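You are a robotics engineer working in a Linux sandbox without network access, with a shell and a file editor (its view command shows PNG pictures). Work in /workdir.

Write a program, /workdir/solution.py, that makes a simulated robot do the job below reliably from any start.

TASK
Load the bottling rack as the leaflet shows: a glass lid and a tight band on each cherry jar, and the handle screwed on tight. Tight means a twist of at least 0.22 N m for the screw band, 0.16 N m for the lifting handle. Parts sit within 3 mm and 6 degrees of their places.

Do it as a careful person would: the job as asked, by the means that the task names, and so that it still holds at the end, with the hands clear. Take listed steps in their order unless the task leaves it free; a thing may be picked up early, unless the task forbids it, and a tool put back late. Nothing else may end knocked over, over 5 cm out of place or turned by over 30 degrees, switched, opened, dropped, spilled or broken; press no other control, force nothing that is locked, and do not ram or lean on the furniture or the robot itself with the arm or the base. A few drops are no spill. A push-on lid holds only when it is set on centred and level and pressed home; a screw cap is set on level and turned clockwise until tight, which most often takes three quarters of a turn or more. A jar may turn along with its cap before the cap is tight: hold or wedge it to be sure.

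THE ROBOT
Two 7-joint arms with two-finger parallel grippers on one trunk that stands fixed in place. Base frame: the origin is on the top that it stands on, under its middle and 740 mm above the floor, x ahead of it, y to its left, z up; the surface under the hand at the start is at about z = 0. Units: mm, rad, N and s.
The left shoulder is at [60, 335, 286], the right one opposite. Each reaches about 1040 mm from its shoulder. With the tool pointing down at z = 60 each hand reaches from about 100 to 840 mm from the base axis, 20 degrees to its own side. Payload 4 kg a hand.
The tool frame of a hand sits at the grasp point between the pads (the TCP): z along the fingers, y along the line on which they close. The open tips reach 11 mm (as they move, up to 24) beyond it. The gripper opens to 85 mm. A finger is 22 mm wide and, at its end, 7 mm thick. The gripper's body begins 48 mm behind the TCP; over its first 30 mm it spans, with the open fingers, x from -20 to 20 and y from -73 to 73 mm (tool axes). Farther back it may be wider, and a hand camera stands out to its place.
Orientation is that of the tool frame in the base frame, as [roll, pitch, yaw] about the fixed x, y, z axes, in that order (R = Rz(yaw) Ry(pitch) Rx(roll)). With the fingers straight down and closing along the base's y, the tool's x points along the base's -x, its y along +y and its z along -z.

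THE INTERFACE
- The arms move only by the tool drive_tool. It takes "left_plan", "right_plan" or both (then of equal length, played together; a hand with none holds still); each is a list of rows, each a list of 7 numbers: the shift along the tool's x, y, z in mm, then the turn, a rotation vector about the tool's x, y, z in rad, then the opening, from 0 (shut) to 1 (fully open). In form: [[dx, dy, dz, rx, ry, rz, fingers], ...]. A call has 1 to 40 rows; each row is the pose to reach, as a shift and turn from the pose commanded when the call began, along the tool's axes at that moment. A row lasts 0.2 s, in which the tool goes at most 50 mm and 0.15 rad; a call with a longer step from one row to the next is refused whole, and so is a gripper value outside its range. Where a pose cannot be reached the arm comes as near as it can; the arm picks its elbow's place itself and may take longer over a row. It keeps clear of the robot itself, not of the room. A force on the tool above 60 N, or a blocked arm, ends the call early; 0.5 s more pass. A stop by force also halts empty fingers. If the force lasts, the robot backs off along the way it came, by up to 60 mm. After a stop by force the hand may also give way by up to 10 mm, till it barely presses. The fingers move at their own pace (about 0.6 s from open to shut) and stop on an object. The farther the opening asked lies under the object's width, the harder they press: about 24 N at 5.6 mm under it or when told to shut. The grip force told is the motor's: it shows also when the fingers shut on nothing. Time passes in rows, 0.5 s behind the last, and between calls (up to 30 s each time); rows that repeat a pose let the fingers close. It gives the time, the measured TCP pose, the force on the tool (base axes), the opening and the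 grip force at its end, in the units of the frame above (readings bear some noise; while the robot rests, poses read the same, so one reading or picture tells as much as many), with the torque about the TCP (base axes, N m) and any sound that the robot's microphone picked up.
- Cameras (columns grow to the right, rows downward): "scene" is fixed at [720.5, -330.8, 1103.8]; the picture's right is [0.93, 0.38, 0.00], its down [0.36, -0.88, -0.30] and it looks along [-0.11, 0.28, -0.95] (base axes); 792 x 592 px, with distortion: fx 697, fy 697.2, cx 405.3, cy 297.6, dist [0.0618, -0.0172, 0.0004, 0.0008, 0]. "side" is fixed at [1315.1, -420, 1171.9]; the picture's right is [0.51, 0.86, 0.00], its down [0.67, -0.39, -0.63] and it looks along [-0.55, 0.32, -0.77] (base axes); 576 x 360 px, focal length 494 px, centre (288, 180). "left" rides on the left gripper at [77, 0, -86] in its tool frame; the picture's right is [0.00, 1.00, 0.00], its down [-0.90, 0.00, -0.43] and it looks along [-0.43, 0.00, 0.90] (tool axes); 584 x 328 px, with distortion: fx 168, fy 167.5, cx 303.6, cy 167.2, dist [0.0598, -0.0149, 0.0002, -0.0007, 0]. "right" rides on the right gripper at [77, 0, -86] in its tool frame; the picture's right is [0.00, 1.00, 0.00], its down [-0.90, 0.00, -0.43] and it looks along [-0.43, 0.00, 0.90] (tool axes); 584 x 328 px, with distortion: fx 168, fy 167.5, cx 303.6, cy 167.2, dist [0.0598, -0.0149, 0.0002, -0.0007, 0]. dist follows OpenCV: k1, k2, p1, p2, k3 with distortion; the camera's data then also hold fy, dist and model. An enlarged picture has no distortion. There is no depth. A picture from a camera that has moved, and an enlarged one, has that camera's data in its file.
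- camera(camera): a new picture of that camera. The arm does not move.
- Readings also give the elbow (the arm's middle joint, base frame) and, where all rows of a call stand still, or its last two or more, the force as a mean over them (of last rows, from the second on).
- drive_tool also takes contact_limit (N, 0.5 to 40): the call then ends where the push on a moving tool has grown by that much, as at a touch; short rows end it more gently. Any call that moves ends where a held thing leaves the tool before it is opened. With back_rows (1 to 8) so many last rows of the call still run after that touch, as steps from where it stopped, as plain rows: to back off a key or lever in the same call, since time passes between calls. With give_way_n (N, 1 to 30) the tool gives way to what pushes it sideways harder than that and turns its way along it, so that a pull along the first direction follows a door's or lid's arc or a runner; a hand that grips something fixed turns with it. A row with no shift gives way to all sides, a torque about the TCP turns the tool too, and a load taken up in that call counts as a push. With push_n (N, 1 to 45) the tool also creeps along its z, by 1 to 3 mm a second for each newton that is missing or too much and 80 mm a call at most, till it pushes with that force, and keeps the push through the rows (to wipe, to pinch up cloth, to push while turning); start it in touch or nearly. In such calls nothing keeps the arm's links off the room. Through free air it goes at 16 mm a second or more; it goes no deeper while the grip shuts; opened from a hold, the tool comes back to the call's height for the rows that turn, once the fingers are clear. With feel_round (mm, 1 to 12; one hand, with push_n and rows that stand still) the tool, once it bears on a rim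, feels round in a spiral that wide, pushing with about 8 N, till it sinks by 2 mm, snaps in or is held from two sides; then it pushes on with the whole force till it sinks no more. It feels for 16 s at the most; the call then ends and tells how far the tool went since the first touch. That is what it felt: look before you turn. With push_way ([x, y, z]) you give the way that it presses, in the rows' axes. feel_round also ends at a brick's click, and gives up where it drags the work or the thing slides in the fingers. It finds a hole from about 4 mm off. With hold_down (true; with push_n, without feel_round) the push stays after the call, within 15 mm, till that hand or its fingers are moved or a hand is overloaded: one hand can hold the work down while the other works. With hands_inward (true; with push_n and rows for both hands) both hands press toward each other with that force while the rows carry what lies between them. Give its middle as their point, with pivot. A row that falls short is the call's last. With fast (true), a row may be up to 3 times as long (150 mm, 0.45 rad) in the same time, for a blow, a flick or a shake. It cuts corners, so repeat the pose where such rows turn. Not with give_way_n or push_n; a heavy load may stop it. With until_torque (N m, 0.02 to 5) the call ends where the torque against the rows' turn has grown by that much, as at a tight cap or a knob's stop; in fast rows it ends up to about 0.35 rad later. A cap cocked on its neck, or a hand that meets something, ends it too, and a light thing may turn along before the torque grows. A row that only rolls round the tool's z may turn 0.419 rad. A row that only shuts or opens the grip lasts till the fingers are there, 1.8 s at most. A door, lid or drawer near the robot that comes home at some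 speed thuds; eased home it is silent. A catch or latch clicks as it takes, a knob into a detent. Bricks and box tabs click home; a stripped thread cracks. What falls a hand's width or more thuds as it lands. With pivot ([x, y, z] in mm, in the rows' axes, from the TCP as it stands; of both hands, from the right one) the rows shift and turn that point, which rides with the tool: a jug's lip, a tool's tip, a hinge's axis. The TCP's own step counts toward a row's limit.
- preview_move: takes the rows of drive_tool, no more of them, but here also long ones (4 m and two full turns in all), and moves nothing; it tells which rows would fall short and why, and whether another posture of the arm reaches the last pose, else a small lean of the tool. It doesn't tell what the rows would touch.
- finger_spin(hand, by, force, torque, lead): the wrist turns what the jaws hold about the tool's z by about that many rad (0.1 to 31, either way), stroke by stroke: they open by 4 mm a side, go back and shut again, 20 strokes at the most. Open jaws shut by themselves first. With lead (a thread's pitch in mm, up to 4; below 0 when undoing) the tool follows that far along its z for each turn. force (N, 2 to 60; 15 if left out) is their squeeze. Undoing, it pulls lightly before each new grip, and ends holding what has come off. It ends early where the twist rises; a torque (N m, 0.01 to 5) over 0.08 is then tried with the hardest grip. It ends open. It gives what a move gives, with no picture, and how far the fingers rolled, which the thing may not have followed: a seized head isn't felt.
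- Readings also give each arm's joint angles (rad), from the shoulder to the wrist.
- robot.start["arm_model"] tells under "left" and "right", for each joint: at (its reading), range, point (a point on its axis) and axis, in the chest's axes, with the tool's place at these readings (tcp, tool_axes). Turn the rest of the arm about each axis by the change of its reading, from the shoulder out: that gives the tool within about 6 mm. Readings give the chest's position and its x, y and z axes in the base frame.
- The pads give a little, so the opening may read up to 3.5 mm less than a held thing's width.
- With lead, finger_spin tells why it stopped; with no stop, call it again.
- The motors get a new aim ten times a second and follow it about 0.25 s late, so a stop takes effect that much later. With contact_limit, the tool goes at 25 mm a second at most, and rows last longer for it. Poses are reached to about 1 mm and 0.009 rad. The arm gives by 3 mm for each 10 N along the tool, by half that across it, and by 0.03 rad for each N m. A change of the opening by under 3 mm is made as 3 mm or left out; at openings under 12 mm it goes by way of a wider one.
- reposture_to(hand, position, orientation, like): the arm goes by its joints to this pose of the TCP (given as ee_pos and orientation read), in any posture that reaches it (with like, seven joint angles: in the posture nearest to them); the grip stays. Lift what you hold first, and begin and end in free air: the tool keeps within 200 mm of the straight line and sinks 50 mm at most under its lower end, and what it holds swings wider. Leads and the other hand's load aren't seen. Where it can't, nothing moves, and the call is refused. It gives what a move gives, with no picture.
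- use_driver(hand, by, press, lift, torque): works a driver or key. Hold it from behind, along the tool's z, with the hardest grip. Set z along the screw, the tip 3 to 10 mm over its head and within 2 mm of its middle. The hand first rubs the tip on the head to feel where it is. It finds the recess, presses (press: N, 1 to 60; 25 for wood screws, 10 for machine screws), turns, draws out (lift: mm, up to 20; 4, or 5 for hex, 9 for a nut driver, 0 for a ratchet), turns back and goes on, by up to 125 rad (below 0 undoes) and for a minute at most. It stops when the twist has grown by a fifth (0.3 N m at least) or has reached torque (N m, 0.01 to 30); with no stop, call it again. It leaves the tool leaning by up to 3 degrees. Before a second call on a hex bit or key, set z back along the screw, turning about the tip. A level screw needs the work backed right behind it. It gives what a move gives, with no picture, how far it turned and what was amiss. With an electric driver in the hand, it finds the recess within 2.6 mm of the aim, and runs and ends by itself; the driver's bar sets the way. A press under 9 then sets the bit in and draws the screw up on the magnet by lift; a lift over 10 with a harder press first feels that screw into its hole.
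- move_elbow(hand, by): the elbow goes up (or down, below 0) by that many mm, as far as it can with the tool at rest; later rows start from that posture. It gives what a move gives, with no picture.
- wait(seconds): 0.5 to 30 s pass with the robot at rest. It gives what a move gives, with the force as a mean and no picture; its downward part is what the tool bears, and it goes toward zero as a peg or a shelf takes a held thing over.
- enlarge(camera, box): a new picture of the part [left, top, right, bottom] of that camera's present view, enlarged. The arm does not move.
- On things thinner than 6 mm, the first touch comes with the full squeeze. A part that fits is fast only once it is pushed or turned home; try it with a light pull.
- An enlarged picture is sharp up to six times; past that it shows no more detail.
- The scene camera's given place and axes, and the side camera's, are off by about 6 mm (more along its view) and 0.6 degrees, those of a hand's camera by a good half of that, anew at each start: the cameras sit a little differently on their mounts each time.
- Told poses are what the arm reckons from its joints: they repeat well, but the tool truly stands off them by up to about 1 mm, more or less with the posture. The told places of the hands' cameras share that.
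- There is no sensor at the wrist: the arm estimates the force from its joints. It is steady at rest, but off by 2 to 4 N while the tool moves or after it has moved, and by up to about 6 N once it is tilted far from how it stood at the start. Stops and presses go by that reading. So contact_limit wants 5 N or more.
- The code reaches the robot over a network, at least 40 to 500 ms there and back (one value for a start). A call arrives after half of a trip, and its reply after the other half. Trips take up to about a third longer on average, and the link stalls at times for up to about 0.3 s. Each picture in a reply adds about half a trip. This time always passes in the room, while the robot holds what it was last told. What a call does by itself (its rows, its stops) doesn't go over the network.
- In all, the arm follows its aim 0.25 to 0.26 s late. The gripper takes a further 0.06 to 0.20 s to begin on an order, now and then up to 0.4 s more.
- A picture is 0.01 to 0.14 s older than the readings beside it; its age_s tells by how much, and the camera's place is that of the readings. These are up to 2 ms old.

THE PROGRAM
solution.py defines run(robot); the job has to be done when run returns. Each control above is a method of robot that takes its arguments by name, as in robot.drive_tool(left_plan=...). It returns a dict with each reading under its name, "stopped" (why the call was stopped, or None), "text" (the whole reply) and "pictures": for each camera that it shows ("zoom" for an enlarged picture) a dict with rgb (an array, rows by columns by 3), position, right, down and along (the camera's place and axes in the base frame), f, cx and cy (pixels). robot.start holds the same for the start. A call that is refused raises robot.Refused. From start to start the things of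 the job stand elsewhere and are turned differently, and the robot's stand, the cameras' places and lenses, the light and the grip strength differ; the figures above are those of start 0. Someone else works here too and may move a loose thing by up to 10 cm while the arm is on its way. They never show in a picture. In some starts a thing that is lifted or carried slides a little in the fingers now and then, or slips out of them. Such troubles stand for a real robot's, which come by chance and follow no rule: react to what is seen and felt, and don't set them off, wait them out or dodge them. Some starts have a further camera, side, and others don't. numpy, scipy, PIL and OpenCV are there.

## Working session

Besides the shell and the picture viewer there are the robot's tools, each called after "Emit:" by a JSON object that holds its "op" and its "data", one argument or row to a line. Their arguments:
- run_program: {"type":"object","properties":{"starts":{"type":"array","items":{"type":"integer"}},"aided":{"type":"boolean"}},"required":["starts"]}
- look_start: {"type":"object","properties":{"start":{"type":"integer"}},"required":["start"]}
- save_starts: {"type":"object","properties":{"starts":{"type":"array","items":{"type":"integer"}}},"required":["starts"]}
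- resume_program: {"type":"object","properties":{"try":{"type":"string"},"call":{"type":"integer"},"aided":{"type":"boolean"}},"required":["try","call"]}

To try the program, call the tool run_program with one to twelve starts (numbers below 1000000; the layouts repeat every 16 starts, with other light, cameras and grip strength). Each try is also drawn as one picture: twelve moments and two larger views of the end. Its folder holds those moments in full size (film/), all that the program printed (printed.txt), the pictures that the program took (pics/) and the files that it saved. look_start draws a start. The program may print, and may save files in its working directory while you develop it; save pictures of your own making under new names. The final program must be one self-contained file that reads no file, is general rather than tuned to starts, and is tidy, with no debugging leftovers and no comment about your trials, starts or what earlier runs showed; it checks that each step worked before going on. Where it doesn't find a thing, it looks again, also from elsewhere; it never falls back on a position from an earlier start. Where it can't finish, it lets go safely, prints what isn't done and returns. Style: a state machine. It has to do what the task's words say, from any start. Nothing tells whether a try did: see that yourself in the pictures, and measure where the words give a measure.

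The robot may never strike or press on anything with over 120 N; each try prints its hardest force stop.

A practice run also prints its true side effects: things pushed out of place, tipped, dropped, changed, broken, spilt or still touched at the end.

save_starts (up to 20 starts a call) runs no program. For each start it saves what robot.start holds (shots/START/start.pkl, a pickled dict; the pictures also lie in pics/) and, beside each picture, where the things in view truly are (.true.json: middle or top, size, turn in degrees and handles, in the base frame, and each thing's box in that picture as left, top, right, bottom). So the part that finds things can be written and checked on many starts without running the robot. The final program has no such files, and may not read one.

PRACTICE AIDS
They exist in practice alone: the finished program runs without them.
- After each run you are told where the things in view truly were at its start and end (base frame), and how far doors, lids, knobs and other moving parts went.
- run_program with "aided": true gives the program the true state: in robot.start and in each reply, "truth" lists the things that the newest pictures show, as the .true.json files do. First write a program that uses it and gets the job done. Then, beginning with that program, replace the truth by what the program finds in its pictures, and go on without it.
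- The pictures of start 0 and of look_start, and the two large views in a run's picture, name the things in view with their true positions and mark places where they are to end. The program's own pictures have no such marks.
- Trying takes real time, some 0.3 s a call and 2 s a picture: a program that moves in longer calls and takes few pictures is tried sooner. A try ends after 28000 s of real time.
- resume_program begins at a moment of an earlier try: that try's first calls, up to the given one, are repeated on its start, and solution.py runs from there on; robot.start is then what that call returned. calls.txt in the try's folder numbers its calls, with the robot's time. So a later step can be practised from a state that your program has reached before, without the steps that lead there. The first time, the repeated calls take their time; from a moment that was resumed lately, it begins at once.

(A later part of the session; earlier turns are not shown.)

```bash
cd /workdir && cat src/e_job.py; cat /tmp/g16.py; cat dev/mess.py dev/trace.py
```

```text
# ------------------------------------------------------------------------------- the job

class State(Enum):
    SURVEY = auto()
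    SEARCH = auto()
    CHOOSE = auto()
    APPROACH = auto()
    GRASP = auto()
    CARRY = auto()
    SET_ASIDE = auto()
    SET_IN = auto()
    SCREW = auto()
    RETAKE = auto()
    TIGHTEN = auto()
    LET_GO = auto()
    RECOVER = auto()
    FINISH = auto()


class Job:
    """The state machine: each state is a method that gives the next state."""
    LIMITS = {"steps": 450, "setbacks": 24, "dead ends": 3, "wide searches": 6, "retakes": 3}

    def __init__(self, robot):
        self.link = Link(robot)
        self.arms = [Arm(self.link, side) for side in ("right", "left")]
        self.world = World()
        self.planner = Planner(self.world, self.arms)
        self.eyes = Eyes(self.link, self.arms, self.world)
        self.plan = None
        self.at_work = False    # the hand is down at a thing
        self.holding = False    # and carries it
        self.in_doubt = False   # things may have moved since the last survey
        self.count = Counter()

    def run(self):
        state = State.SURVEY
        while state is not State.FINISH:
            try:
                state = getattr(self, state.name.lower())()
            except Setback as setback:
                print(f"{state.name.lower()}: {setback}")
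                self.count["setbacks"] += 1
                state = State.RECOVER
            self.count["steps"] += 1
            if any(self.count[name] > limit for name, limit in self.LIMITS.items()):
                state = State.FINISH
        self.finish()

    # Moves of an empty hand.

    def go(self, arm, goal, opening=None):
        """Take the empty hand to a pose."""
        path, _ = self.planner.travel(arm, arm.joints, goal, self.planner.terrain())
        if path is None:
            raise Setback(f"the {arm.side} arm has no way to its next pose")
        arm.move(path, opening=opening)

    def park(self, arm):
        """Take an empty hand aside and bring its arm into the rest posture."""
        if arm.resting:
            return
        pose, terrain = arm.pose, self.planner.terrain()
        inward = arm.shoulder[:2] + (pose[:2, 3] - arm.shoulder[:2]) * 400 / norm(
            pose[:2, 3] - arm.shoulder[:2])
        for goal in (arm.rest, upright((*inward, arm.rest[2, 3]), heading(pose)) @ FLIP):
            path, _ = self.planner.travel(arm, arm.joints, goal, terrain)
            if path and arm.can_follow(path):
                arm.move(path, opening=FULL_OPENING)
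                break
        else:
            arm.move([shift(z=max(0, arm.rest[2, 3] - pose[2, 3])) @ pose])
        arm.come_to_rest()

    def take_turn(self, arm):
        """Clear the table for one arm."""
        for other in self.arms:
            if other is not arm or arm.cramped:
                self.park(other)

    def views(self, arm, point, stations):
        """Take the hand in turn to those stations round a point that it can reach.

        A station is a heading from the arm's own, a height and a level offset in tool axes."""
        bearing = np.arctan2(*(point[:2] - arm.shoulder[:2])[::-1])
        for angle, height, *offset in stations:
            path = self.planner.way_to_view(
                arm, upright((*point[:2], height), bearing + angle) @ FLIP @ shift(*offset))
            if path:
                arm.move(path, opening=FULL_OPENING)
                yield

    def scans(self):
        """Wide pictures from the hands: first from where they rest, then from over the table."""
        self.count["wide searches"] += 1
        for arm in self.arms:
            if arm.resting:
                yield self.eyes.scan(arm)
        for arm, distance in itertools.product(self.arms, (300, 600)):
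            self.take_turn(arm)
            for _ in self.views(arm, np.array([distance, arm.shoulder[1] / 3, 0]), [(0, 330)]):
                yield self.eyes.scan(arm)

    def calibrate(self, arm):
        """Find how the hand's camera sits, from views of the rack all round."""
        stations = (-1.9, 130, -25, 35), (0, 230, -25), (0, 120, -25), (1.9, 130, -25, -35)
        self.eyes.calibrate(arm, self.views(arm, self.world.rack.pose[:3, 3], stations))

    def examine(self, kind, point):
        """Look closely for a part near a point, with the arm that gets there best."""
        height = max(point[2], Terrain(self.world.fitted()).height(point, 30)) + kind.height + 45
        over = shift(*point[:2], height) @ FLIP
        stations = (-1.1, height), (1.1, height), (0, height), (0, height + 40, 0, 70)
        efforts = {arm: arm.resting + min(arm.strain(shift(*offset) @ over) + norm(offset) / 30
                                          for offset in grid(80, 40)) for arm in self.arms}
        for arm in sorted(self.arms, key=efforts.get):
            if efforts[arm] < np.inf:
                self.take_turn(arm)
                if not self.eyes.cameras[arm].calibrated:
                    self.calibrate(arm)
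                if self.eyes.examine(arm, kind, point, self.views(arm, point, stations)):
                    return

    # Moves of the working hand.

    def grips(self):
        """Whether the fingers stand as wide as they should on the thing."""
        plan, width = self.plan, self.plan.arm.width
        return width > 4 and abs(width - plan.width + 0.5) < (9 if plan.place is None else 3.5)

    def check_hold(self):
        if not self.grips():
            raise Setback(f"the {self.plan.kind.name} is not in the fingers as it was taken")

    def close_in(self):
        """Feel forward to the grasp and shut the fingers."""
        plan, arm = self.plan, self.plan.arm
        for _ in range(2):
            left = arm.feel_to(plan.grasp, 9)
            if left < 2:
                arm.grip(0)
                return self.check_hold()
        raise Setback(f"the fingers met something {left:.0f} mm before the grasp")

    def lower(self, beyond):
        """Lower the held thing till it bears; gives how high it then stands over its goal."""
        plan = self.plan
        for limit in (8, 8, 12):
            proud = plan.arm.feel_to(shift(z=-beyond) @ plan.release, limit) - beyond
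            if proud < 2:
                break
        return proud

    def aim(self):
        """Look how the part sits in the hand and where its seat is, and hover over that."""
        plan, arm, kind = self.plan, self.plan.arm, self.plan.kind
        for _ in range(3):
            hold = self.eyes.look_in_hand(arm, kind, plan.hold)
            if hold is None:
                raise Setback(f"the {kind.name} doesn't sit in the fingers as it should")
            held = Thing(kind, arm.pose @ inv(hold))
            plan.hold = hold
            plan.goal = turned_like(kind, self.eyes.look_at_seat(arm, held, plan.place), held.pose)
            error = inv(arm.pose) @ plan.hover
            arm.move([plan.hover], step=15)
            self.check_hold()
            if norm(error[:3, 3]) < 5 and tilt(error) < 0.06:
                return

    def regrip(self, depth):
        """Open, roll back as far as the wrist goes and take the part again, so far down."""
        plan, arm, kind = self.plan, self.plan.arm, self.plan.kind
        arm.grip(FULL_OPENING if kind is HANDLE else plan.width + PLAY)
        centred = plan.goal @ shift(z=-depth) @ plain_hold(kind, heading(inv(plan.goal) @ arm.pose))
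        arm.move([centred])
        back = arm.room_to_roll(-1)
        if kind is HANDLE:
            back -= back % np.pi
        if back:
            arm.roll(-back)
        arm.move([centred @ turn(z=-back)])
        arm.grip(0)
        self.check_hold()

    def twist_band(self):
        """Turn a band on with the wrist's own strokes; gives whether it came tight."""
        arm = self.plan.arm
        for _ in range(3):
            reply = self.link.call("finger_spin", hand=arm.side, by=5.0, force=30, torque=0.33,
                                   lead=1.5)
            arm.opening = min(arm.width / FULL_OPENING, 1.0)
            if "rose to the torque" in (reply["stopped"] or ""):
                return True
        return False

    def twist_handle(self):
        """Turn the handle on slowly up to its stop; gives whether it came tight."""
        arm = self.plan.arm
        for _ in range(20):
            if arm.room_to_roll(1) < 1.2:
                self.regrip(HANDLE.seat - HANDLE.home)
            idle = arm.twist
            _, stopped = arm.roll(min(arm.room_to_roll(1) - 0.3, 2), HANDLE.pitch, rate=0.07,
                                  until_torque=0.4)
            for _ in range(5 if stopped else 0):
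                if arm.twist - idle > 0.5 and arm.twist > 0.45:
                    return True
                arm.roll(0.03)
        return False

    def free_hand(self):
        """Lower what the working hand holds till it bears, open and draw back."""
        plan, holding, self.holding = self.plan, self.holding, False
        if not self.at_work:
            return
        arm = plan.arm
        if holding and arm.width > 4:
            arm.feel_to(shift(z=-130) @ arm.pose, 8)
        if arm.width < plan.width + PLAY - 2:
            arm.grip(plan.width + PLAY)
        self.at_work = False
        arm.move([plan.drawn_back(arm.pose)], step=25)

    # The states.

    def survey(self):
        """With both arms aside, find everything on the table."""
        for arm in self.arms:
            if self.world.rack is None and arm.pose[2, 3] < arm.rest[2, 3] - 40:
                arm.move([shift(z=arm.rest[2, 3] - arm.pose[2, 3]) @ arm.pose])
            self.park(arm)
        self.eyes.survey()
        self.in_doubt = False
        return State.CHOOSE if self.eyes.sees_all else State.SEARCH

    def search(self):
        """Look with the hands for what lacks; a part counts once it is seen from close by."""
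        eyes, world = self.eyes, self.world
        scans, pictures = self.scans(), [eyes.overview]
        while not (eyes.rack_seen and world.leaflet) and (picture := next(scans, None)):
            pictures.append(picture)
        if not eyes.rack_seen:
            self.count["dead ends"] += 1
            raise Setback("the rack is not in sight")
        for picture in itertools.chain(pictures, scans):
            for kind in filter(world.missing, PARTS):
                for point in eyes.clues(picture, kind):
                    if world.missing(kind):
                        self.examine(kind, point)
            if not world.lacks_parts:
                break
        eyes.end_search()
        return State.CHOOSE

    def choose(self):
        """Plan the next move that the leaflet asks for."""
        world, planner, kind = self.world, self.planner, self.world.next_kind()
        self.plan = None
        if self.in_doubt:
            return State.SURVEY
        if world.slack is not None:
            return State.RETAKE
        if kind is None:
            return State.FINISH
        for arm in self.arms:
            if arm.cramped:
                self.park(arm)
        if not any(world.stacks) and not world.is_flat(world.rack.pose):
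            self.plan = planner.staging(world.rack)
        for thing in planner.candidates(kind):
            self.plan = self.plan or planner.fitting(thing) or planner.staging(thing)
        if self.plan:
            return State.APPROACH
        if not all(arm.resting for arm in self.arms):
            for arm in self.arms:
                self.park(arm)
            return State.CHOOSE
        self.count["dead ends"] += 1
        for thing in planner.candidates(kind):
            self.eyes.lose(thing)
        raise Setback(f"no {kind.name} is in sight and in reach")

    def approach(self):
        """Go before the thing and look where exactly it is."""
        plan, arm, planner = self.plan, self.plan.arm, self.planner
        if not planner.has_the_table(arm):
            self.take_turn(arm)
            return State.CHOOSE
        if not self.eyes.cameras[arm].calibrated:
            self.calibrate(arm)
            return State.CHOOSE
        self.go(arm, plan.drawn_back(plan.grasp), opening=plan.width + PLAY)
        planned, was_flat = plan.grasp, tilt(plan.thing.pose) <= FLAT
        self.eyes.look_at(arm, plan.thing, 16)
        change = inv(planned) @ plan.grasp
        if (norm(change[:3, 3]) > 20 or tilt(change) > 0.2
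                or was_flat != (tilt(plan.thing.pose) <= FLAT)
                or planner.hand_cost(plan, plan.grasp, planner.terrain(plan.thing)) == np.inf):
            return State.CHOOSE
        return State.GRASP

    def grasp(self):
        """Go close, look once more and take the thing."""
        plan, arm = self.plan, self.plan.arm
        self.at_work = True
        arm.move([plan.drawn_back(plan.grasp, 8)], step=25)
        planned = plan.grasp
        self.eyes.look_at(arm, plan.thing, 4)
        if tilt(inv(planned) @ plan.grasp) > 0.3:
            raise Setback(f"the {plan.kind.name} doesn't lie as it seemed to")
        self.close_in()
        self.holding = True
        return State.CARRY

    def carry(self):
        """Lift the thing and take it over its goal."""
        plan, arm = self.plan, self.plan.arm
        path = self.planner.carry(plan, arm.joints, self.planner.terrain(plan.thing))
        if path is None:
            raise Setback(f"there is no way to carry the {plan.kind.name}")
        for leg in (path[:1], path[1:]):
            arm.move(leg, step=30)
            self.check_hold()
        return State.SET_ASIDE if plan.place is None else State.SET_IN

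    def set_aside(self):
        """Lower the thing on its free spot."""
        plan, arm, planner = self.plan, self.plan.arm, self.planner
        hold = None if plan.kind is RACK else self.eyes.look_in_hand(arm, plan.kind, plan.hold)
        if hold is not None:
            seen = replace(plan, hold=hold)
            if planner.hand_cost(seen, seen.release, planner.terrain(plan.thing)) < np.inf:
                plan.hold = hold
                arm.move([plan.arrival], step=15)
        self.lower(4 + plan.kind.sag)
        return State.LET_GO

    def set_in(self):
        """Lower the part into its seat, and make sure by feel that it went in."""
        plan, arm, kind = self.plan, self.plan.arm, self.plan.kind
        for _ in range(3):
            self.aim()
            proud = self.lower(5)
            self.check_hold()
            if -3.5 < proud < 2.5:
                self.holding = False
                self.world.loose.remove(plan.thing)
                self.world.put(kind, plan.place)
                return State.SCREW if kind.pitch else State.LET_GO
            print(f"the {kind.name} stands {proud:+.0f} mm from its seat")
            arm.move([plan.hover], step=15)
        raise Setback(f"the {kind.name} doesn't go into its seat")

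    def screw(self):
        """Turn a band or the handle clockwise down its thread, stroke by stroke."""
        plan, arm, kind = self.plan, self.plan.arm, self.plan.kind
        hold = inv(plan.goal) @ arm.pose
        arm.move([plan.goal @ shift(z=-kind.pitch * angle / TAU) @ turn(z=-angle) @ hold
                  for angle in np.linspace(0, FIRST_TURN, 8)[1:]])
        turned, free_run = FIRST_TURN, (kind.seat - kind.home) / kind.pitch * TAU - 0.7
        while turned < free_run:
            self.regrip(kind.pitch * turned / TAU)
            stroke = min(arm.room_to_roll(1), free_run - turned + 0.01)
            if stroke < 0.01:
                raise Setback("the wrist has no room to turn")
            turned += arm.roll(stroke, kind.pitch)[0]
        return State.TIGHTEN

    def retake(self):
        """Take hold again of a band or the handle that has not come tight."""
        world, place = self.world, self.world.slack
        kind = world.stacks[place][-1]
        thing = Thing(kind, world.seat(place, (kind.seat + kind.home) / 2))
        self.count["retakes"] += 1
        for _ in range(2):
            plan = self.plan = self.planner.retaking(thing, place)
            if plan is None:
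                raise Setback(f"the {kind.name} can't be reached again")
            self.take_turn(plan.arm)
            self.go(plan.arm, plan.drawn_back(plan.grasp), opening=plan.width + PLAY)
            seen = self.eyes.seated(plan.arm, kind, place, play=10)
            if seen is None:
                self.eyes.lose_top(place)
                raise Setback(f"the {kind.name} is not on its thread")
            thing.pose = thing.pose @ turn(z=heading(turned_like(kind, seen, thing.pose))
                                           - heading(thing.pose))
        plan.goal, self.at_work = world.seat(place, kind.seat), True
        plan.arm.move([plan.drawn_back(plan.grasp, 8)], step=25)
        self.close_in()
        return State.TIGHTEN

    def tighten(self):
        """Turn on till the twist has risen well over what counts as tight."""
        kind = self.plan.kind
        if not (self.twist_band() if kind is BAND else self.twist_handle()):
            raise Setback(f"the {kind.name} doesn't come tight")
        self.world.slack = None
        return State.LET_GO

    def let_go(self):
        """Open, draw back and look whether the thing stands as it should."""
        plan, arm, kind = self.plan, self.plan.arm, self.plan.kind
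        pose = plan.thing.pose = arm.pose @ inv(plan.hold)
        self.holding = False
        self.free_hand()
        if plan.place is None:
            if tilt(plan.goal) < ON_ITS_SIDE - 0.1:
                point = middle(kind, pose)
                plan.thing.pose = upright((*point[:2], self.world.ground(point)), heading(pose))
            self.eyes.look_at(arm, plan.thing, 24)
            if kind is RACK:
                self.calibrate(arm)
        elif self.eyes.seated(arm, kind, plan.place) is None:
            if not kind.pitch:
                self.eyes.lose_top(plan.place)
                raise Setback(f"the {kind.name} doesn't sit in its place")
            print(f"the {kind.name} at place {plan.place + 1} is tight, but may sit askew")
        return State.CHOOSE

    def recover(self):
        """Take back what is held, free the hand and look at everything anew."""
        plan, self.in_doubt = self.plan, True
        if plan is None:
            return State.SURVEY
        if self.holding:
            plan.arm.grip(0)
        if self.holding and plan.arm.width > 4 and plan.place is not None:
            if not self.grips():
                plan.hold = shift(z=plan.kind.sag) @ plan.hold
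            plan.goal, plan.place = plan.thing.pose, None
            return State.CARRY
        if self.at_work:
            self.planner.failed.append(plan.grasp)
        if self.holding:
            point = middle(plan.kind, plan.arm.pose @ inv(plan.hold))
            level = self.planner.terrain(plan.thing).height(point, 0)
            plan.thing.pose = upright((*point[:2], level), heading(plan.thing.pose))
        self.eyes.lose(plan.thing)
        self.free_hand()
        self.plan = None
        return State.SURVEY

    def finish(self):
        """Leave the hands empty and clear, and tell how far the job got."""
        for step in (self.free_hand, *(partial(self.park, arm) for arm in self.arms)):
            try:
                step()
            except Setback as setback:
                print(f"finish: {setback}")
        fitted = Counter(kind for stack in self.world.stacks for kind in stack)
        lacking = [f"{kind.count - fitted[kind]} x {kind.name} not fitted" for kind in PARTS
                   if fitted[kind] < kind.count]
        if self.world.slack is not None:
            lacking.append(f"the {self.world.stacks[self.world.slack][-1].name} is not tight")
        print("Not done: " + "; ".join(lacking) if lacking else "The rack is loaded.")


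def run(robot):
    Job(robot).run()
exec(open('/workdir/dev/plab.py').read())
ims=[]
def wedged(w,picture,kind):
    G=[]
    for quarter in np.arange(4)*TAU/4:
        gap=w.rack.pose@turn(z=quarter)
        sh=corners(np.arange(8,66,2),np.arange(-10,11,2),(-2,0,2,5,9))@gap[:3,:3].T
        for yaw in (-.4,-.2,0,.2,.4):
            for lean in np.r_[np.arange(1,2.2,.14),-np.arange(1,2.2,.14)]:
                G.append(slid_over(picture,Thing(kind,gap@shift(z=7)@grounded(kind,turn(z=yaw)@turn(x=lean))),sh,1.2))
    return [p for _,p in best_of(G,8)]
for run,i,kind in (('025_start103',85,BAND),('025_start103',87,BAND),('025_start103',183,BAND),('025_start109',98,LID),('025_start109',100,LID)):
    R=records(run); r=R[i+1]; job=job_at(r); w=job.world; F=Finder(w); t0=time.time()
    P=[shown(R[i]).behind(w.things()),shown(R[i+1]).behind(w.things())]
    fits=[fitted(P,Thing(kind,g),FREE,level_frame(kind,g),2)[1] for p in P for g in wedged(w,p,kind)]
    s,q=best_of([(F.score(P,Thing(kind,q)),q) for q in fits]); dt=time.time()-t0
    t=[x for x in r['truth'] if kind.name in x['name'] and x['tilt']>40][0]
    th=Thing(kind,q); w.loose.append(th); p=job.planner.staging(th)
    print(run,i,'%.2f'%s,middle(kind,q).round(),'%.0f'%np.degrees(tilt(q)),t['centre'],t['tilt'],'%.0fs'%dt,p and (p.arm.side,p.hold[:3,3].round(),'pitch %.0f lean %.0f rest %.0f'%(np.degrees(tilt(p.hold@FLIP)),np.degrees(tilt(p.grasp@FLIP)),np.degrees(tilt(p.goal))),round(p.cost,1)))
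    ims+= [label(draw(p,[Sighting(p,th)],1),f'{run} {i}') for p in P]
cv2.imwrite('/tmp/m.png',np.vstack([np.hstack(ims[k:k+2]) for k in range(0,10,2)]))

# ---- development only: lets go of things on the way and feigns faults, to practise the recovery
import random
_ODDS = {JAR: 0.25, LID: 0.25, BAND: 0.25, HANDLE: 0.6, RACK: 0}
def _rng(job):
    if not hasattr(job, 'rng'):
        job.rng = random.Random(int(job.link.robot.start['pictures']['scene']['rgb'][::7, ::7].sum())); job.drops = Counter()
    return job.rng
_carry = Job.carry
def _messy(self):
    plan, arm, w, rng = self.plan, self.plan.arm, self.world, _rng(self)
    if plan.place is None or self.drops[plan.kind] >= 1 or rng.random() > _ODDS[plan.kind]:
        return _carry(self)
    self.drops[plan.kind] += 1
    path = self.planner.carry(plan, arm.joints, self.planner.terrain(without=plan.thing))
    poses = in_steps(arm.pose, path, 30) + [path[-1]]
    k = rng.randrange(2, len(poses))
    rows = as_rows(arm.pose, (poses + [poses[-1]] * 3)[:k + 3], 0.0)[:40]
    for r in rows[max(k - 1, 0):]: r[6] = (plan.width + 5) / 85
    arm.drive(rows); arm.grip(0)
    raise Setback('DROP %s row %d/%d over %s' % (plan.kind.name, k, len(poses), carried(inv(w.rack.pose), (poses[k] @ inv(plan.hold))[:3, 3]).round()))
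Job.carry = _messy
def _feigned(name, odds):
    f = getattr(Job, name)
    def g(self, *a):
        rng = _rng(self)
        if not self.drops[name, self.plan.kind is HANDLE] and rng.random() < odds * (3 if self.plan.kind is HANDLE else 1):
            self.drops[name, self.plan.kind is HANDLE] += 1; raise Setback('FEIGNED in ' + name)
        return f(self, *a)
    setattr(Job, name, g)
_feigned('regrip', 0.03); _feigned('aim', 0.03)

# ---- development only: tracing
import builtins, time as _time, traceback
_LOG = []; _T0 = _time.time()
def print(*a):
    if not _LOG: _LOG.append(open('log.txt', 'w'))
    builtins.print(*a, file=_LOG[0], flush=True)
def _traced(name):
    f = getattr(Job, name)
    def g(self, *a, **k):
        c = _time.process_time(); t = self.link.readings['t']
        if _time.time() - _T0 > 9000 and name != 'finish':
            print('WALL CLOCK'); return State.FINISH
        try:
            return f(self, *a, **k)
        finally:
            p = self.plan
            s = ''
            if p and name == 'choose':
                s = '%s %s at %s tilt %.0f -> %s %s pitch %.0f cost %.1f' % (p.arm.side, p.kind.name, p.thing.pose[:3, 3].round(), np.degrees(tilt(p.thing.pose)), p.place, p.goal[:3, 3].round(), np.degrees(tilt(p.hold @ FLIP)), p.cost)
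            elif p: s = 'z %.1f w %.1f F %s Tz %.2f q %s' % (p.arm.pose[2, 3], p.arm.width, p.arm.reading('wrist_force').round(), p.arm.twist, p.arm.joints.round(1))
            print('[%.0f +%.0f cpu %.1f] %s' % (t, self.link.readings['t'] - t, _time.process_time() - c, name), s)
    setattr(Job, name, g)
for _s in State:
    _traced(_s.name.lower())
_call = Link.call
def _logged(self, name, **k):
    r = _call(self, name, **k)
    for l in r.get('text', '').split('\n'):
        if l.startswith('sound') or 'thud' in l or 'crack' in l or 'click' in l or 'out of reach' in l or (name == 'preview_move' and 'short' in l) or l.startswith('fingers rolled'):
            print('    |', name, l[:200])
    if r.get('stopped') and 'as much as was asked' not in r['stopped']: print('    |', name, 'stopped:', r['stopped'])
    if 'truth' in r: _watch(self, r['truth'])
    return r
_seen = {}
def _watch(link, truth):
    tools = [np.array(link.readings[s + '_ee_pos']) for s in ('left', 'right')]
    for t in truth:
        old = _seen.get(t['name'], [])
        c = np.array(t['centre'])
        if _seen.get('init') and min([norm(c - o) for o in old] + [999]) > 6 and min(norm(c - p) for p in tools) > 75:
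            print('    * t %.0f' % link.readings['t'], t['name'], 'now at', t['centre'], 'tilt', t['tilt'], 'tools', [p.round() for p in tools])
        _seen.setdefault(t['name'], []).append(c) if min([norm(c - o) for o in old] + [999]) > 1 else None
    _seen['init'] = True
Link.call = _logged
_run = run
def run(robot):
    np.set_printoptions(suppress=True, linewidth=200)
    try:
        _run(robot)
    except Exception:
        print(traceback.format_exc()); builtins.print('CRASH')
    builtins.print(open('log.txt').read().strip().split('\n')[-2][:100])
```

```bash
cd /workdir && sed -i "s/t=\[x for x in r\['truth'\] if kind.name in x\['name'\] and x\['tilt'\]>40\]\[0\]/t=max([x for x in r['truth'] if kind.name in x['name']] or [dict(centre=None,tilt=-1)],key=lambda x:x['tilt'])/" /tmp/g16.py && OMP_NUM_THREADS=1 timeout 500 python3 /tmp/g16.py; grep -n "now at\|DROP" runs/025_start109/log.txt | head; sed -n 285,315p src/b_find.py
```

```text
025_start103 85 0.74 [442.  29.  47.] 84 [441.0, 29.0, 48.0] 83 7s ('right', array([ -0., -16.,  13.]), 'pitch 80 lean 5 rest 40', np.float64(15.5))
025_start103 87 0.72 [441.  28.  47.] 84 [441.0, 29.0, 48.0] 83 9s ('right', array([ -4., -15.,  13.]), 'pitch 80 lean 4 rest 40', np.float64(15.5))
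025_start103 183 0.74 [441.  28.  47.] 84 [441.0, 28.0, 48.0] 83 9s None
025_start109 98 0.27 [418. -61.  42.] 70 [386.0, -87.0, 90.0] 0 6s None
025_start109 100 0.17 [399. -38.  39.] 72 [386.0, -87.0, 90.0] 0 7s ('right', array([ 0., 19.,  9.]), 'pitch 70 lean 2 rest 40', np.float64(17.4))
4:    * t 88 bottling rack leaflet now at [829.0, 259.0, 133.0] tilt 0 tools [array([569.,  66., 235.]), array([ 329., -513.,  360.])]
25:    * t 156 cherry jar now at [256.0, 81.0, 46.0] tilt 0 tools [array([314.,  89., 110.]), array([ 328., -513.,  360.])]
125:    * t 449 butter mould leaflet now at [810.0, 79.0, -202.0] tilt 0 tools [array([329., 514., 359.]), array([ 563., -126.,   47.])]
138:carry: DROP lid row 10/16 over [36. 28. 90.]
160:    * t 694 glass seal lid now at [435.0, -18.0, 32.0] tilt 42 tools [array([387.,  -2., 126.]), array([ 327., -511.,  362.])]
        findings = [self.near(picture, rack, 22) for picture in pictures]
        leaning = not world.is_flat(best_of(findings)[1])
        rack.pose = world.settled(best_of(findings)[1], leaning)
        slopes = [np.c_[np.eye(3, 2), -picture.carrier[:3, :3]] for picture in pictures]
        offsets = [(pose - rack.pose)[:3, 3] for _, pose in findings]
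        shifts = np.linalg.lstsq(np.vstack([*slopes, 0.2 * np.eye(5)[2:]]),
                                 np.r_[np.ravel(offsets), 0, 0, 0], rcond=None)[0]
        rack.pose, mount.pose = shift(*shifts[:2]) @ rack.pose, shift(*shifts[2:]) @ mount.pose
        tool_axes = inv(mount.pose) @ shift(*mount.pose[:3, 3])
        freedoms = [Freedom(mount, (4, 4, 5, 0.005, 0.005, 0.0004), tool_axes),
                    Freedom(rack, (10, 10, 0.01, 0.05, 0.05, 0.1) if leaning else LEVEL)]
        for reach in (12, 3, 2):
            rack.pose = world.settled(rack.pose, leaning)
            sightings = [Sighting(picture, rack) for picture in pictures]
            adjust(sightings, freedoms, reach)
        return min(sighting.match() for sighting in sightings)

    def seated(self, picture, kind, place):
        """The score and pose of a part that may sit at a place of the rack."""
        world = self.world
        home = Thing(kind, world.seat(place, kind.home))
        picture = picture.round_about(middle(kind, home.pose), extent(home))
        picture = picture.behind(world.fitted(but=place))
        rolls = {JAR: (0, TAU / 6), HANDLE: np.arange(-36, 36) * TAU / 144}.get(kind, (0,))
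        guesses = [Thing(kind, home.pose @ shift(z=rise) @ turn(z=roll))
                   for roll in rolls for rise in np.arange(0, kind.seat - kind.home + 1, 2.5)]
        _, pose = best_of([slid_over(picture, guess, grid(3, 1), 0.8) for guess in guesses])
        match, pose = fitted([picture], Thing(kind, pose), SEATED, shift(), 1.5)
        return match + Sighting(picture, Thing(kind, pose)).closure(), pose

    def is_open(self, picture, place):
```

```bash
cd /workdir && cat src/d_plan.py
```

```text
# ------------------------------------------------------------------------------- planning

PLAY = 12           # the fingers open this much wider than a thing
LIFT = 16           # a thing that cannot sag is raised this far before it travels
HOVER = 9           # and stops this far over its seat
FIRST_TURN = 0.9    # takes a screwed part into its thread
MOST_LEAN = np.radians(62)                                          # of the hand from the vertical
MOST_PITCH = {JAR: 60, LID: 180, BAND: 180, HANDLE: 100, RACK: 0}   # degrees from a thing's axis


@dataclass(frozen=True)
class Grip:
    """Where the pads meet a thing."""
    width: float
    height: float           # on the thing's axis, where a point of the pads lies:
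    depth: float = 4.5      # this far behind their tips
    side: float = 0         # and this far off their middle
    heading: float = 0      # of the first side from which it is taken
    at_stem: bool = False

    def hold(self, angle, pitch=0.0):
        """The tool's pose in the thing's frame, for a heading and a lean about the pads' axis."""
        return (turn(z=self.heading + angle) @ shift(z=self.height) @ turn(y=pitch) @ FLIP
                @ shift(self.side, 0, self.depth - finger_reach(self.width)))


# The grips on each kind of thing, the best first.
GRIPS = {
    JAR: [Grip(width, height, 10, heading=angle)
          for width, angle in ((JAR.width, 0), (58, TAU / 12)) for height in (33, 43, 24)],
    LID: [Grip(LID.width, height, side=side)
          for height, side in ((10, 0), (10, 8), (10, -8), (6.5, 8), (6.5, -8))],
    BAND: [Grip(BAND.width, 10.5, side=side) for side in (0, 8, -8)],
    HANDLE: [Grip(HANDLE.width, 102.5)] + [
        Grip(8, height, side=side, heading=angle, at_stem=True) for height in (60, 35, 85)
        for side in (0, 8, -8) for angle in np.array([2, 1, 3, 0]) * TAU / 8],
    RACK: [Grip(RACK.width, 18, heading=TAU / 4)]}

# The leans at which a part may be let go on the board. A lid or band drops flat from the small
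# ones; on its side or upside down it waits to be taken again.
ON_ITS_SIDE, UPSIDE_DOWN = TAU / 4, TAU / 2
RESTS = {LID: (0, 0.17, 0.35, 0.7, 1.05, 1.3, UPSIDE_DOWN),
         BAND: (0, 0.17, 0.35, 0.7, ON_ITS_SIDE, UPSIDE_DOWN), HANDLE: (0, ON_ITS_SIDE)}


@dataclass
class Plan:
    """How one thing is taken and where it is set down."""
    arm: Arm
    thing: Thing
    hold: np.ndarray            # the tool's pose in the thing's frame
    width: float                # between the pads
    goal: np.ndarray = None     # the thing's pose when it is set down
    place: int = None           # on the rack; None for a free spot
    cost: float = 0.0

    @property
    def kind(self):
        return self.thing.kind

    @property
    def grasp(self):
        return self.thing.pose @ self.hold

    @property
    def release(self):
        return self.goal @ self.hold

    @property
    def hover(self):
        if self.place is None:
            return shift(z=HOVER) @ self.release
        return self.goal @ shift(z=HOVER + self.kind.entry - self.kind.seat) @ self.hold

    @property
    def arrival(self):
        """Where the way ends: high enough for a thing that has sagged."""
        return shift(z=self.kind.sag) @ self.hover

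    @property
    def load(self):
        """Points on the hand and on the thing that it holds, sagged or not, in the tool frame."""
        cloud = thing_cloud(self.kind)
        return np.r_[hand_cloud(self.width),
                     carried(inv(self.hold), np.r_[cloud, cloud - self.kind.sag * UP])]

    def drawn_back(self, tool, gap=45):
        """The pose behind a tool pose at which the finger tips clear the thing by a gap."""
        top = carried(inv(self.hold), thing_cloud(self.kind))[:, 2].min()
        return tool @ shift(z=top - finger_reach(self.width) - gap)


def plain_hold(kind, angle=0.0):
    return GRIPS[kind][0].hold(angle)


def meets_bar(hold, width):
    """Whether a hand that takes the handle by its stem meets the bar."""
    points = carried(inv(CROSSING) @ hold, np.r_[hand_cloud(width), hand_cloud(width + PLAY)])
    return norm(points - np.clip(points, (-34, 0, 0), (34, 0, 0)), axis=1).min() < 14


def headings(kind):
    return np.arange(kind.sides) * TAU / kind.sides


def best_spots(spots, count=5, distance=40):
    """The cheapest of pairs of a cost and a pose that lie a distance apart."""
    return spread(spots, lambda spot: spot[0], count, lambda a, b: apart(a[1], b[1]) < distance)


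class Planner:
    """Chooses the arm, the grasp, the place and the way."""

    def __init__(self, world, arms):
        self.world, self.arms = world, arms
        self.failed = []    # tool poses at which a grasp has come to nothing

    def terrain(self, without=None, place=None):
        """The terrain but for one thing and for what sits at one place of the rack."""
        world = self.world
        things = [thing for thing in world.fixtures() + world.loose if thing is not without]
        return Terrain(things + world.fitted(but=place))

    def has_the_table(self, arm):
        return all(other.resting for other in self.arms if other is not arm)

    def travel(self, arm, joints, goal, terrain, load=None):
        """The way to a tool pose and the joint angles at its end, or None for both.

        An empty hand keeps high up while a part lies where it is not known."""
        start = arm.forward(joints)[0]
        roll = arm.roll_between(joints, start, goal)
        if load is None:
            hand = np.r_[hand_cloud(FULL_OPENING), hand_cloud(55), hand_cloud(20)[::3]]
            paths = terrain.routes(arm, hand, start, goal, roll, gap=25, step=45,
                                   floor=170 if self.world.lacks_parts else 0)
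        else:
            paths = terrain.routes(arm, load, start, goal, roll, gap=11, step=30, floor=0)
        for path in paths:
            after = arm.follow(joints, path)
            if after is not None:
                return path, after
        return None, None

    def way_to_view(self, arm, station):
        """A way to a tool pose near a station, at which the open hand is clear of all things."""
        terrain, hand, goals = self.terrain(), hand_cloud(FULL_OPENING), []
        for offset in grid(120, 40):
            goal = shift(*offset) @ station
            rise = max(25 - terrain.gap(carried(goal, hand), 30), 0)
            goal = shift(z=rise) @ goal
            goals.append((rise + 0.7 * norm(offset) + 20 * arm.strain(goal), goal))
        for _, goal in best_spots([goal for goal in goals if goal[0] < np.inf], 3, 60):
            path, _ = self.travel(arm, arm.joints, goal, terrain)
            if path and arm.can_follow(path):
                return path
        return None

    def hand_cost(self, plan, tool, terrain):
        """A cost for taking or leaving a plan's thing at a tool pose."""
        back = plan.drawn_back(tool)
        strain = plan.arm.strain(tool, back)
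        if strain == np.inf:
            return strain
        between = shift(*(back[:3, 3] - tool[:3, 3]) / 3) @ tool
        cloud = np.r_[hand_cloud(plan.width), hand_cloud(plan.width + PLAY)]
        return strain + terrain.crowding(cloud, (tool, between, back))

    def grasps(self, thing, terrain, grips, pitches):
        """Plans without a goal, one for each way to take the thing."""
        plans = []
        for (rank, grip), angle, pitch in itertools.product(
                enumerate(grips), headings(thing.kind), pitches):
            hold = grip.hold(angle, pitch)
            tool = thing.pose @ hold
            if tilt(tool @ FLIP) > MOST_LEAN or grip.at_stem and meets_bar(hold, grip.width):
                continue
            cost = 0.7 * min(rank, 2) + 3 * abs(pitch) + 1.5 * tilt(tool @ FLIP) + 4 * sum(
                apart(tool, other) < 15 and norm(rotation_vector(inv(tool) @ other)) < 0.4
                for other in self.failed)
            for arm in self.arms:
                plan = Plan(arm, thing, hold, grip.width)
                plan.cost = cost + self.hand_cost(plan, tool, terrain)
                if plan.cost < np.inf:
                    roll = arm.roll_between(arm.joints, arm.pose, tool)
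                    wound = abs(roll - arm.roll_sign * arm.joints[6])
                    plan.cost += 0.4 * abs(roll) + max(0, wound - 2) + 1.5 * arm.resting
                    plans.append(plan)
        return spread(plans, lambda plan: plan.cost, 24, lambda a, b: (
            a.arm is b.arm and norm(rotation_vector(inv(a.hold) @ b.hold)) < 0.33
            and abs(a.hold[2, 3] - b.hold[2, 3]) < 8))

    def plain_grasps(self, thing, terrain):
        """The grasps along a part's axis."""
        grips = [grip for grip in GRIPS[thing.kind] if not grip.side and not grip.heading]
        return self.grasps(thing, terrain, grips, [0.0])

    def with_goal(self, plan, goal, place, terrain):
        """The plan completed by a goal."""
        plan = replace(plan, goal=goal, place=place)
        roll = wrapped(heading(plan.release) - heading(plan.grasp))
        plan.cost += 0.6 * abs(roll) + self.hand_cost(plan, plan.release, terrain)
        return plan

    def carry(self, plan, joints, terrain):
        """The way from a grasp to over the goal, if the arm can finish from there."""
        arm = plan.arm
        lifted = shift(z=LIFT + 1.6 * plan.kind.sag) @ arm.forward(joints)[0]
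        joints = arm.follow(joints, [lifted])
        if joints is None:
            return None
        path, joints = self.travel(arm, joints, plan.arrival, terrain, plan.load)
        if path is None:
            return None
        screwed = plan.kind.pitch and plan.place is not None
        last = plan.release @ turn(z=FIRST_TURN if screwed else 0)
        if arm.follow(joints, [plan.release, last, plan.drawn_back(last)]) is None:
            return None
        return [lifted, *path]

    def first_feasible(self, plans, terrain):
        """The cheapest plan that the arm can carry out from where it is."""
        surroundings = self.terrain()
        arrivals, tries = {}, Counter()
        for plan in sorted((p for p in plans if p.cost < np.inf), key=lambda p: p.cost):
            arm, key = plan.arm, (plan.arm, id(plan.hold))
            if key not in arrivals:
                way, joints = self.travel(arm, arm.joints, plan.drawn_back(plan.grasp),
                                          surroundings)
                arrivals[key] = way, arm.follow(joints, [plan.grasp]) if way else None
            way, joints = arrivals[key]
            tries[key] += 1
            if joints is None or tries[key] > 12:
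                continue
            onward = self.carry(plan, joints, terrain)
            if onward and (not self.has_the_table(arm)
                           or arm.can_follow([*way, plan.grasp, *onward, plan.release])):
                return plan
        return None

    def candidates(self, kind):
        """The loose parts of a kind: first what has fallen on the rack, then the handiest."""
        world, busy = self.world, [arm for arm in self.arms if not arm.resting]

        def effort(thing):
            strain = sum(min(2, arm.strain(thing.pose @ plain_hold(kind))) for arm in busy)
            return (world.inside_rack(thing.pose[:3, 3]) < 0,
                    apart(thing.pose, world.rack.pose) + 100 * strain)

        return sorted((thing for thing in world.loose if thing.kind is kind), key=effort)

    def fitting(self, thing):
        """A plan that takes a flat-lying part straight to a place on the rack."""
        if tilt(thing.pose) > FLAT:
            return None
        world, kind, terrain = self.world, thing.kind, self.terrain(without=thing)
        grasps = self.plain_grasps(thing, terrain)
        angles = headings(kind)[::max(1, kind.sides // 8)]
        for place in sorted(world.places_for(kind),
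                            key=lambda place: -apart(world.seat(place, 0), thing.pose)):
            if terrain.gap(carried(world.seat(place, kind.entry + 5), thing_cloud(kind)), 0) < 0:
                continue
            seat, beside = world.seat(place, kind.seat), self.terrain(thing, place)
            plan = self.first_feasible([self.with_goal(grasp, seat @ turn(z=angle), place, beside)
                                        for grasp in grasps for angle in angles], terrain)
            if plan:
                return plan
        return None

    def retaking(self, thing, place):
        """A plan that takes hold of a screwed part where it sits on the rack."""
        terrain = self.terrain(place=place)
        return self.first_feasible([self.with_goal(grasp, thing.pose, place, terrain)
                                    for grasp in self.plain_grasps(thing, terrain)], terrain)

    def board_spots(self, border, spacing):
        points = corners(*(np.arange(border - half, half - border + 1, spacing)
                           for half in BOARD_HALF), (BOARD.height,))
        return [upright(point) for point in carried(self.world.board.pose, points)]

    def free_spots(self, thing):
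        """Clear, flat spots on the board from which the part can be taken to the rack."""
        world, kind = self.world, thing.kind
        terrain = Terrain([other for other in world.things() if other not in (thing, world.board)])
        seats = [world.seat(place, kind.seat) @ plain_hold(kind)
                 for place in world.places_for(kind) or range(STUD)]
        to_rack = {arm: min(map(arm.strain, seats)) for arm in self.arms}
        room = kind.radius + (8 if tilt(thing.pose) < TOPPLED else 25)
        disc = np.concatenate([ring(radius, 5, 24) for radius in np.linspace(0, room, 5)])
        spots = []
        for spot in self.board_spots(40, 15):
            tool = spot @ plain_hold(kind)
            cost = terrain.crowding(disc, [spot]) + min(
                arm.strain(tool, shift(z=70) @ tool) + to_rack[arm] for arm in self.arms)
            if cost < np.inf and apart(spot, thing.pose) > 30:
                spots.append((2 * cost + apart(spot, thing.pose) / 60
                              + apart(spot, world.rack.pose) / 150, spot))
        return best_spots(spots)

    def rack_spots(self):
        """Clear spots on the board where the rack stands on all its feet."""
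        world, rack = self.world, self.world.rack
        terrain = Terrain([thing for thing in world.things() if thing not in (rack, world.board)])
        plate = corners(*[np.linspace(-84, 84, 15)] * 2, (5,))
        spots = []
        for spot in self.board_spots(88, 10):
            spot = spot @ turn(z=heading(rack.pose))
            cost = terrain.crowding(plate, [spot])
            if cost < np.inf and world.inside_board(carried(spot, RACK_FEET)).min() > 8:
                spots.append((cost + apart(spot, rack.pose) / 30, spot))
        return best_spots(spots)

    def settings(self, grasp, spots, terrain):
        """Plans that set a grasped thing on the spots, the cheaper the more they right it."""
        kind, hold, pose = grasp.kind, grasp.hold, grasp.thing.pose
        pitch, plans = tilt(hold @ FLIP), []
        rolls = ((0,) if kind is RACK else (0, -0.7, 0.7) if tilt(pose) < TOPPLED
                 else np.arange(8) * TAU / 8)
        for rest in RESTS.get(kind, (0,)):
            gains = rest < max(0.36, tilt(pose) - 0.5)
            if not (-0.01 < pitch - rest < MOST_LEAN if gains else abs(pitch - rest) < 0.6):
                continue
            leaning = grounded(kind, turn(*-rest * np.sign(hold[2, 0] + 1e-6) * hold[:3, 1]))
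            for (cost, spot), roll in itertools.product(spots, rolls):
                goal = upright(spot[:3, 3], heading(pose) + roll) @ leaning
                plan = self.with_goal(grasp, goal, None, terrain)
                plan.cost += cost + 4 * rest + 2 * max(pitch - rest - 0.6, 0) + 20 * (not gains)
                plans.append(plan)
        return plans

    def staging(self, thing):
        """A plan that moves a thing to a spot where it lies flat and in good reach."""
        kind, terrain = thing.kind, self.terrain(without=thing)
        spots = self.rack_spots() if kind is RACK else self.free_spots(thing)
        most = MOST_PITCH[kind] if tilt(thing.pose) > TOPPLED else min(MOST_PITCH[kind], 50)
        grasps = self.grasps(thing, terrain, GRIPS[kind], np.radians(range(-most, most + 1, 10)))
        return self.first_feasible(
            [plan for grasp in grasps for plan in self.settings(grasp, spots, terrain)], terrain)
```

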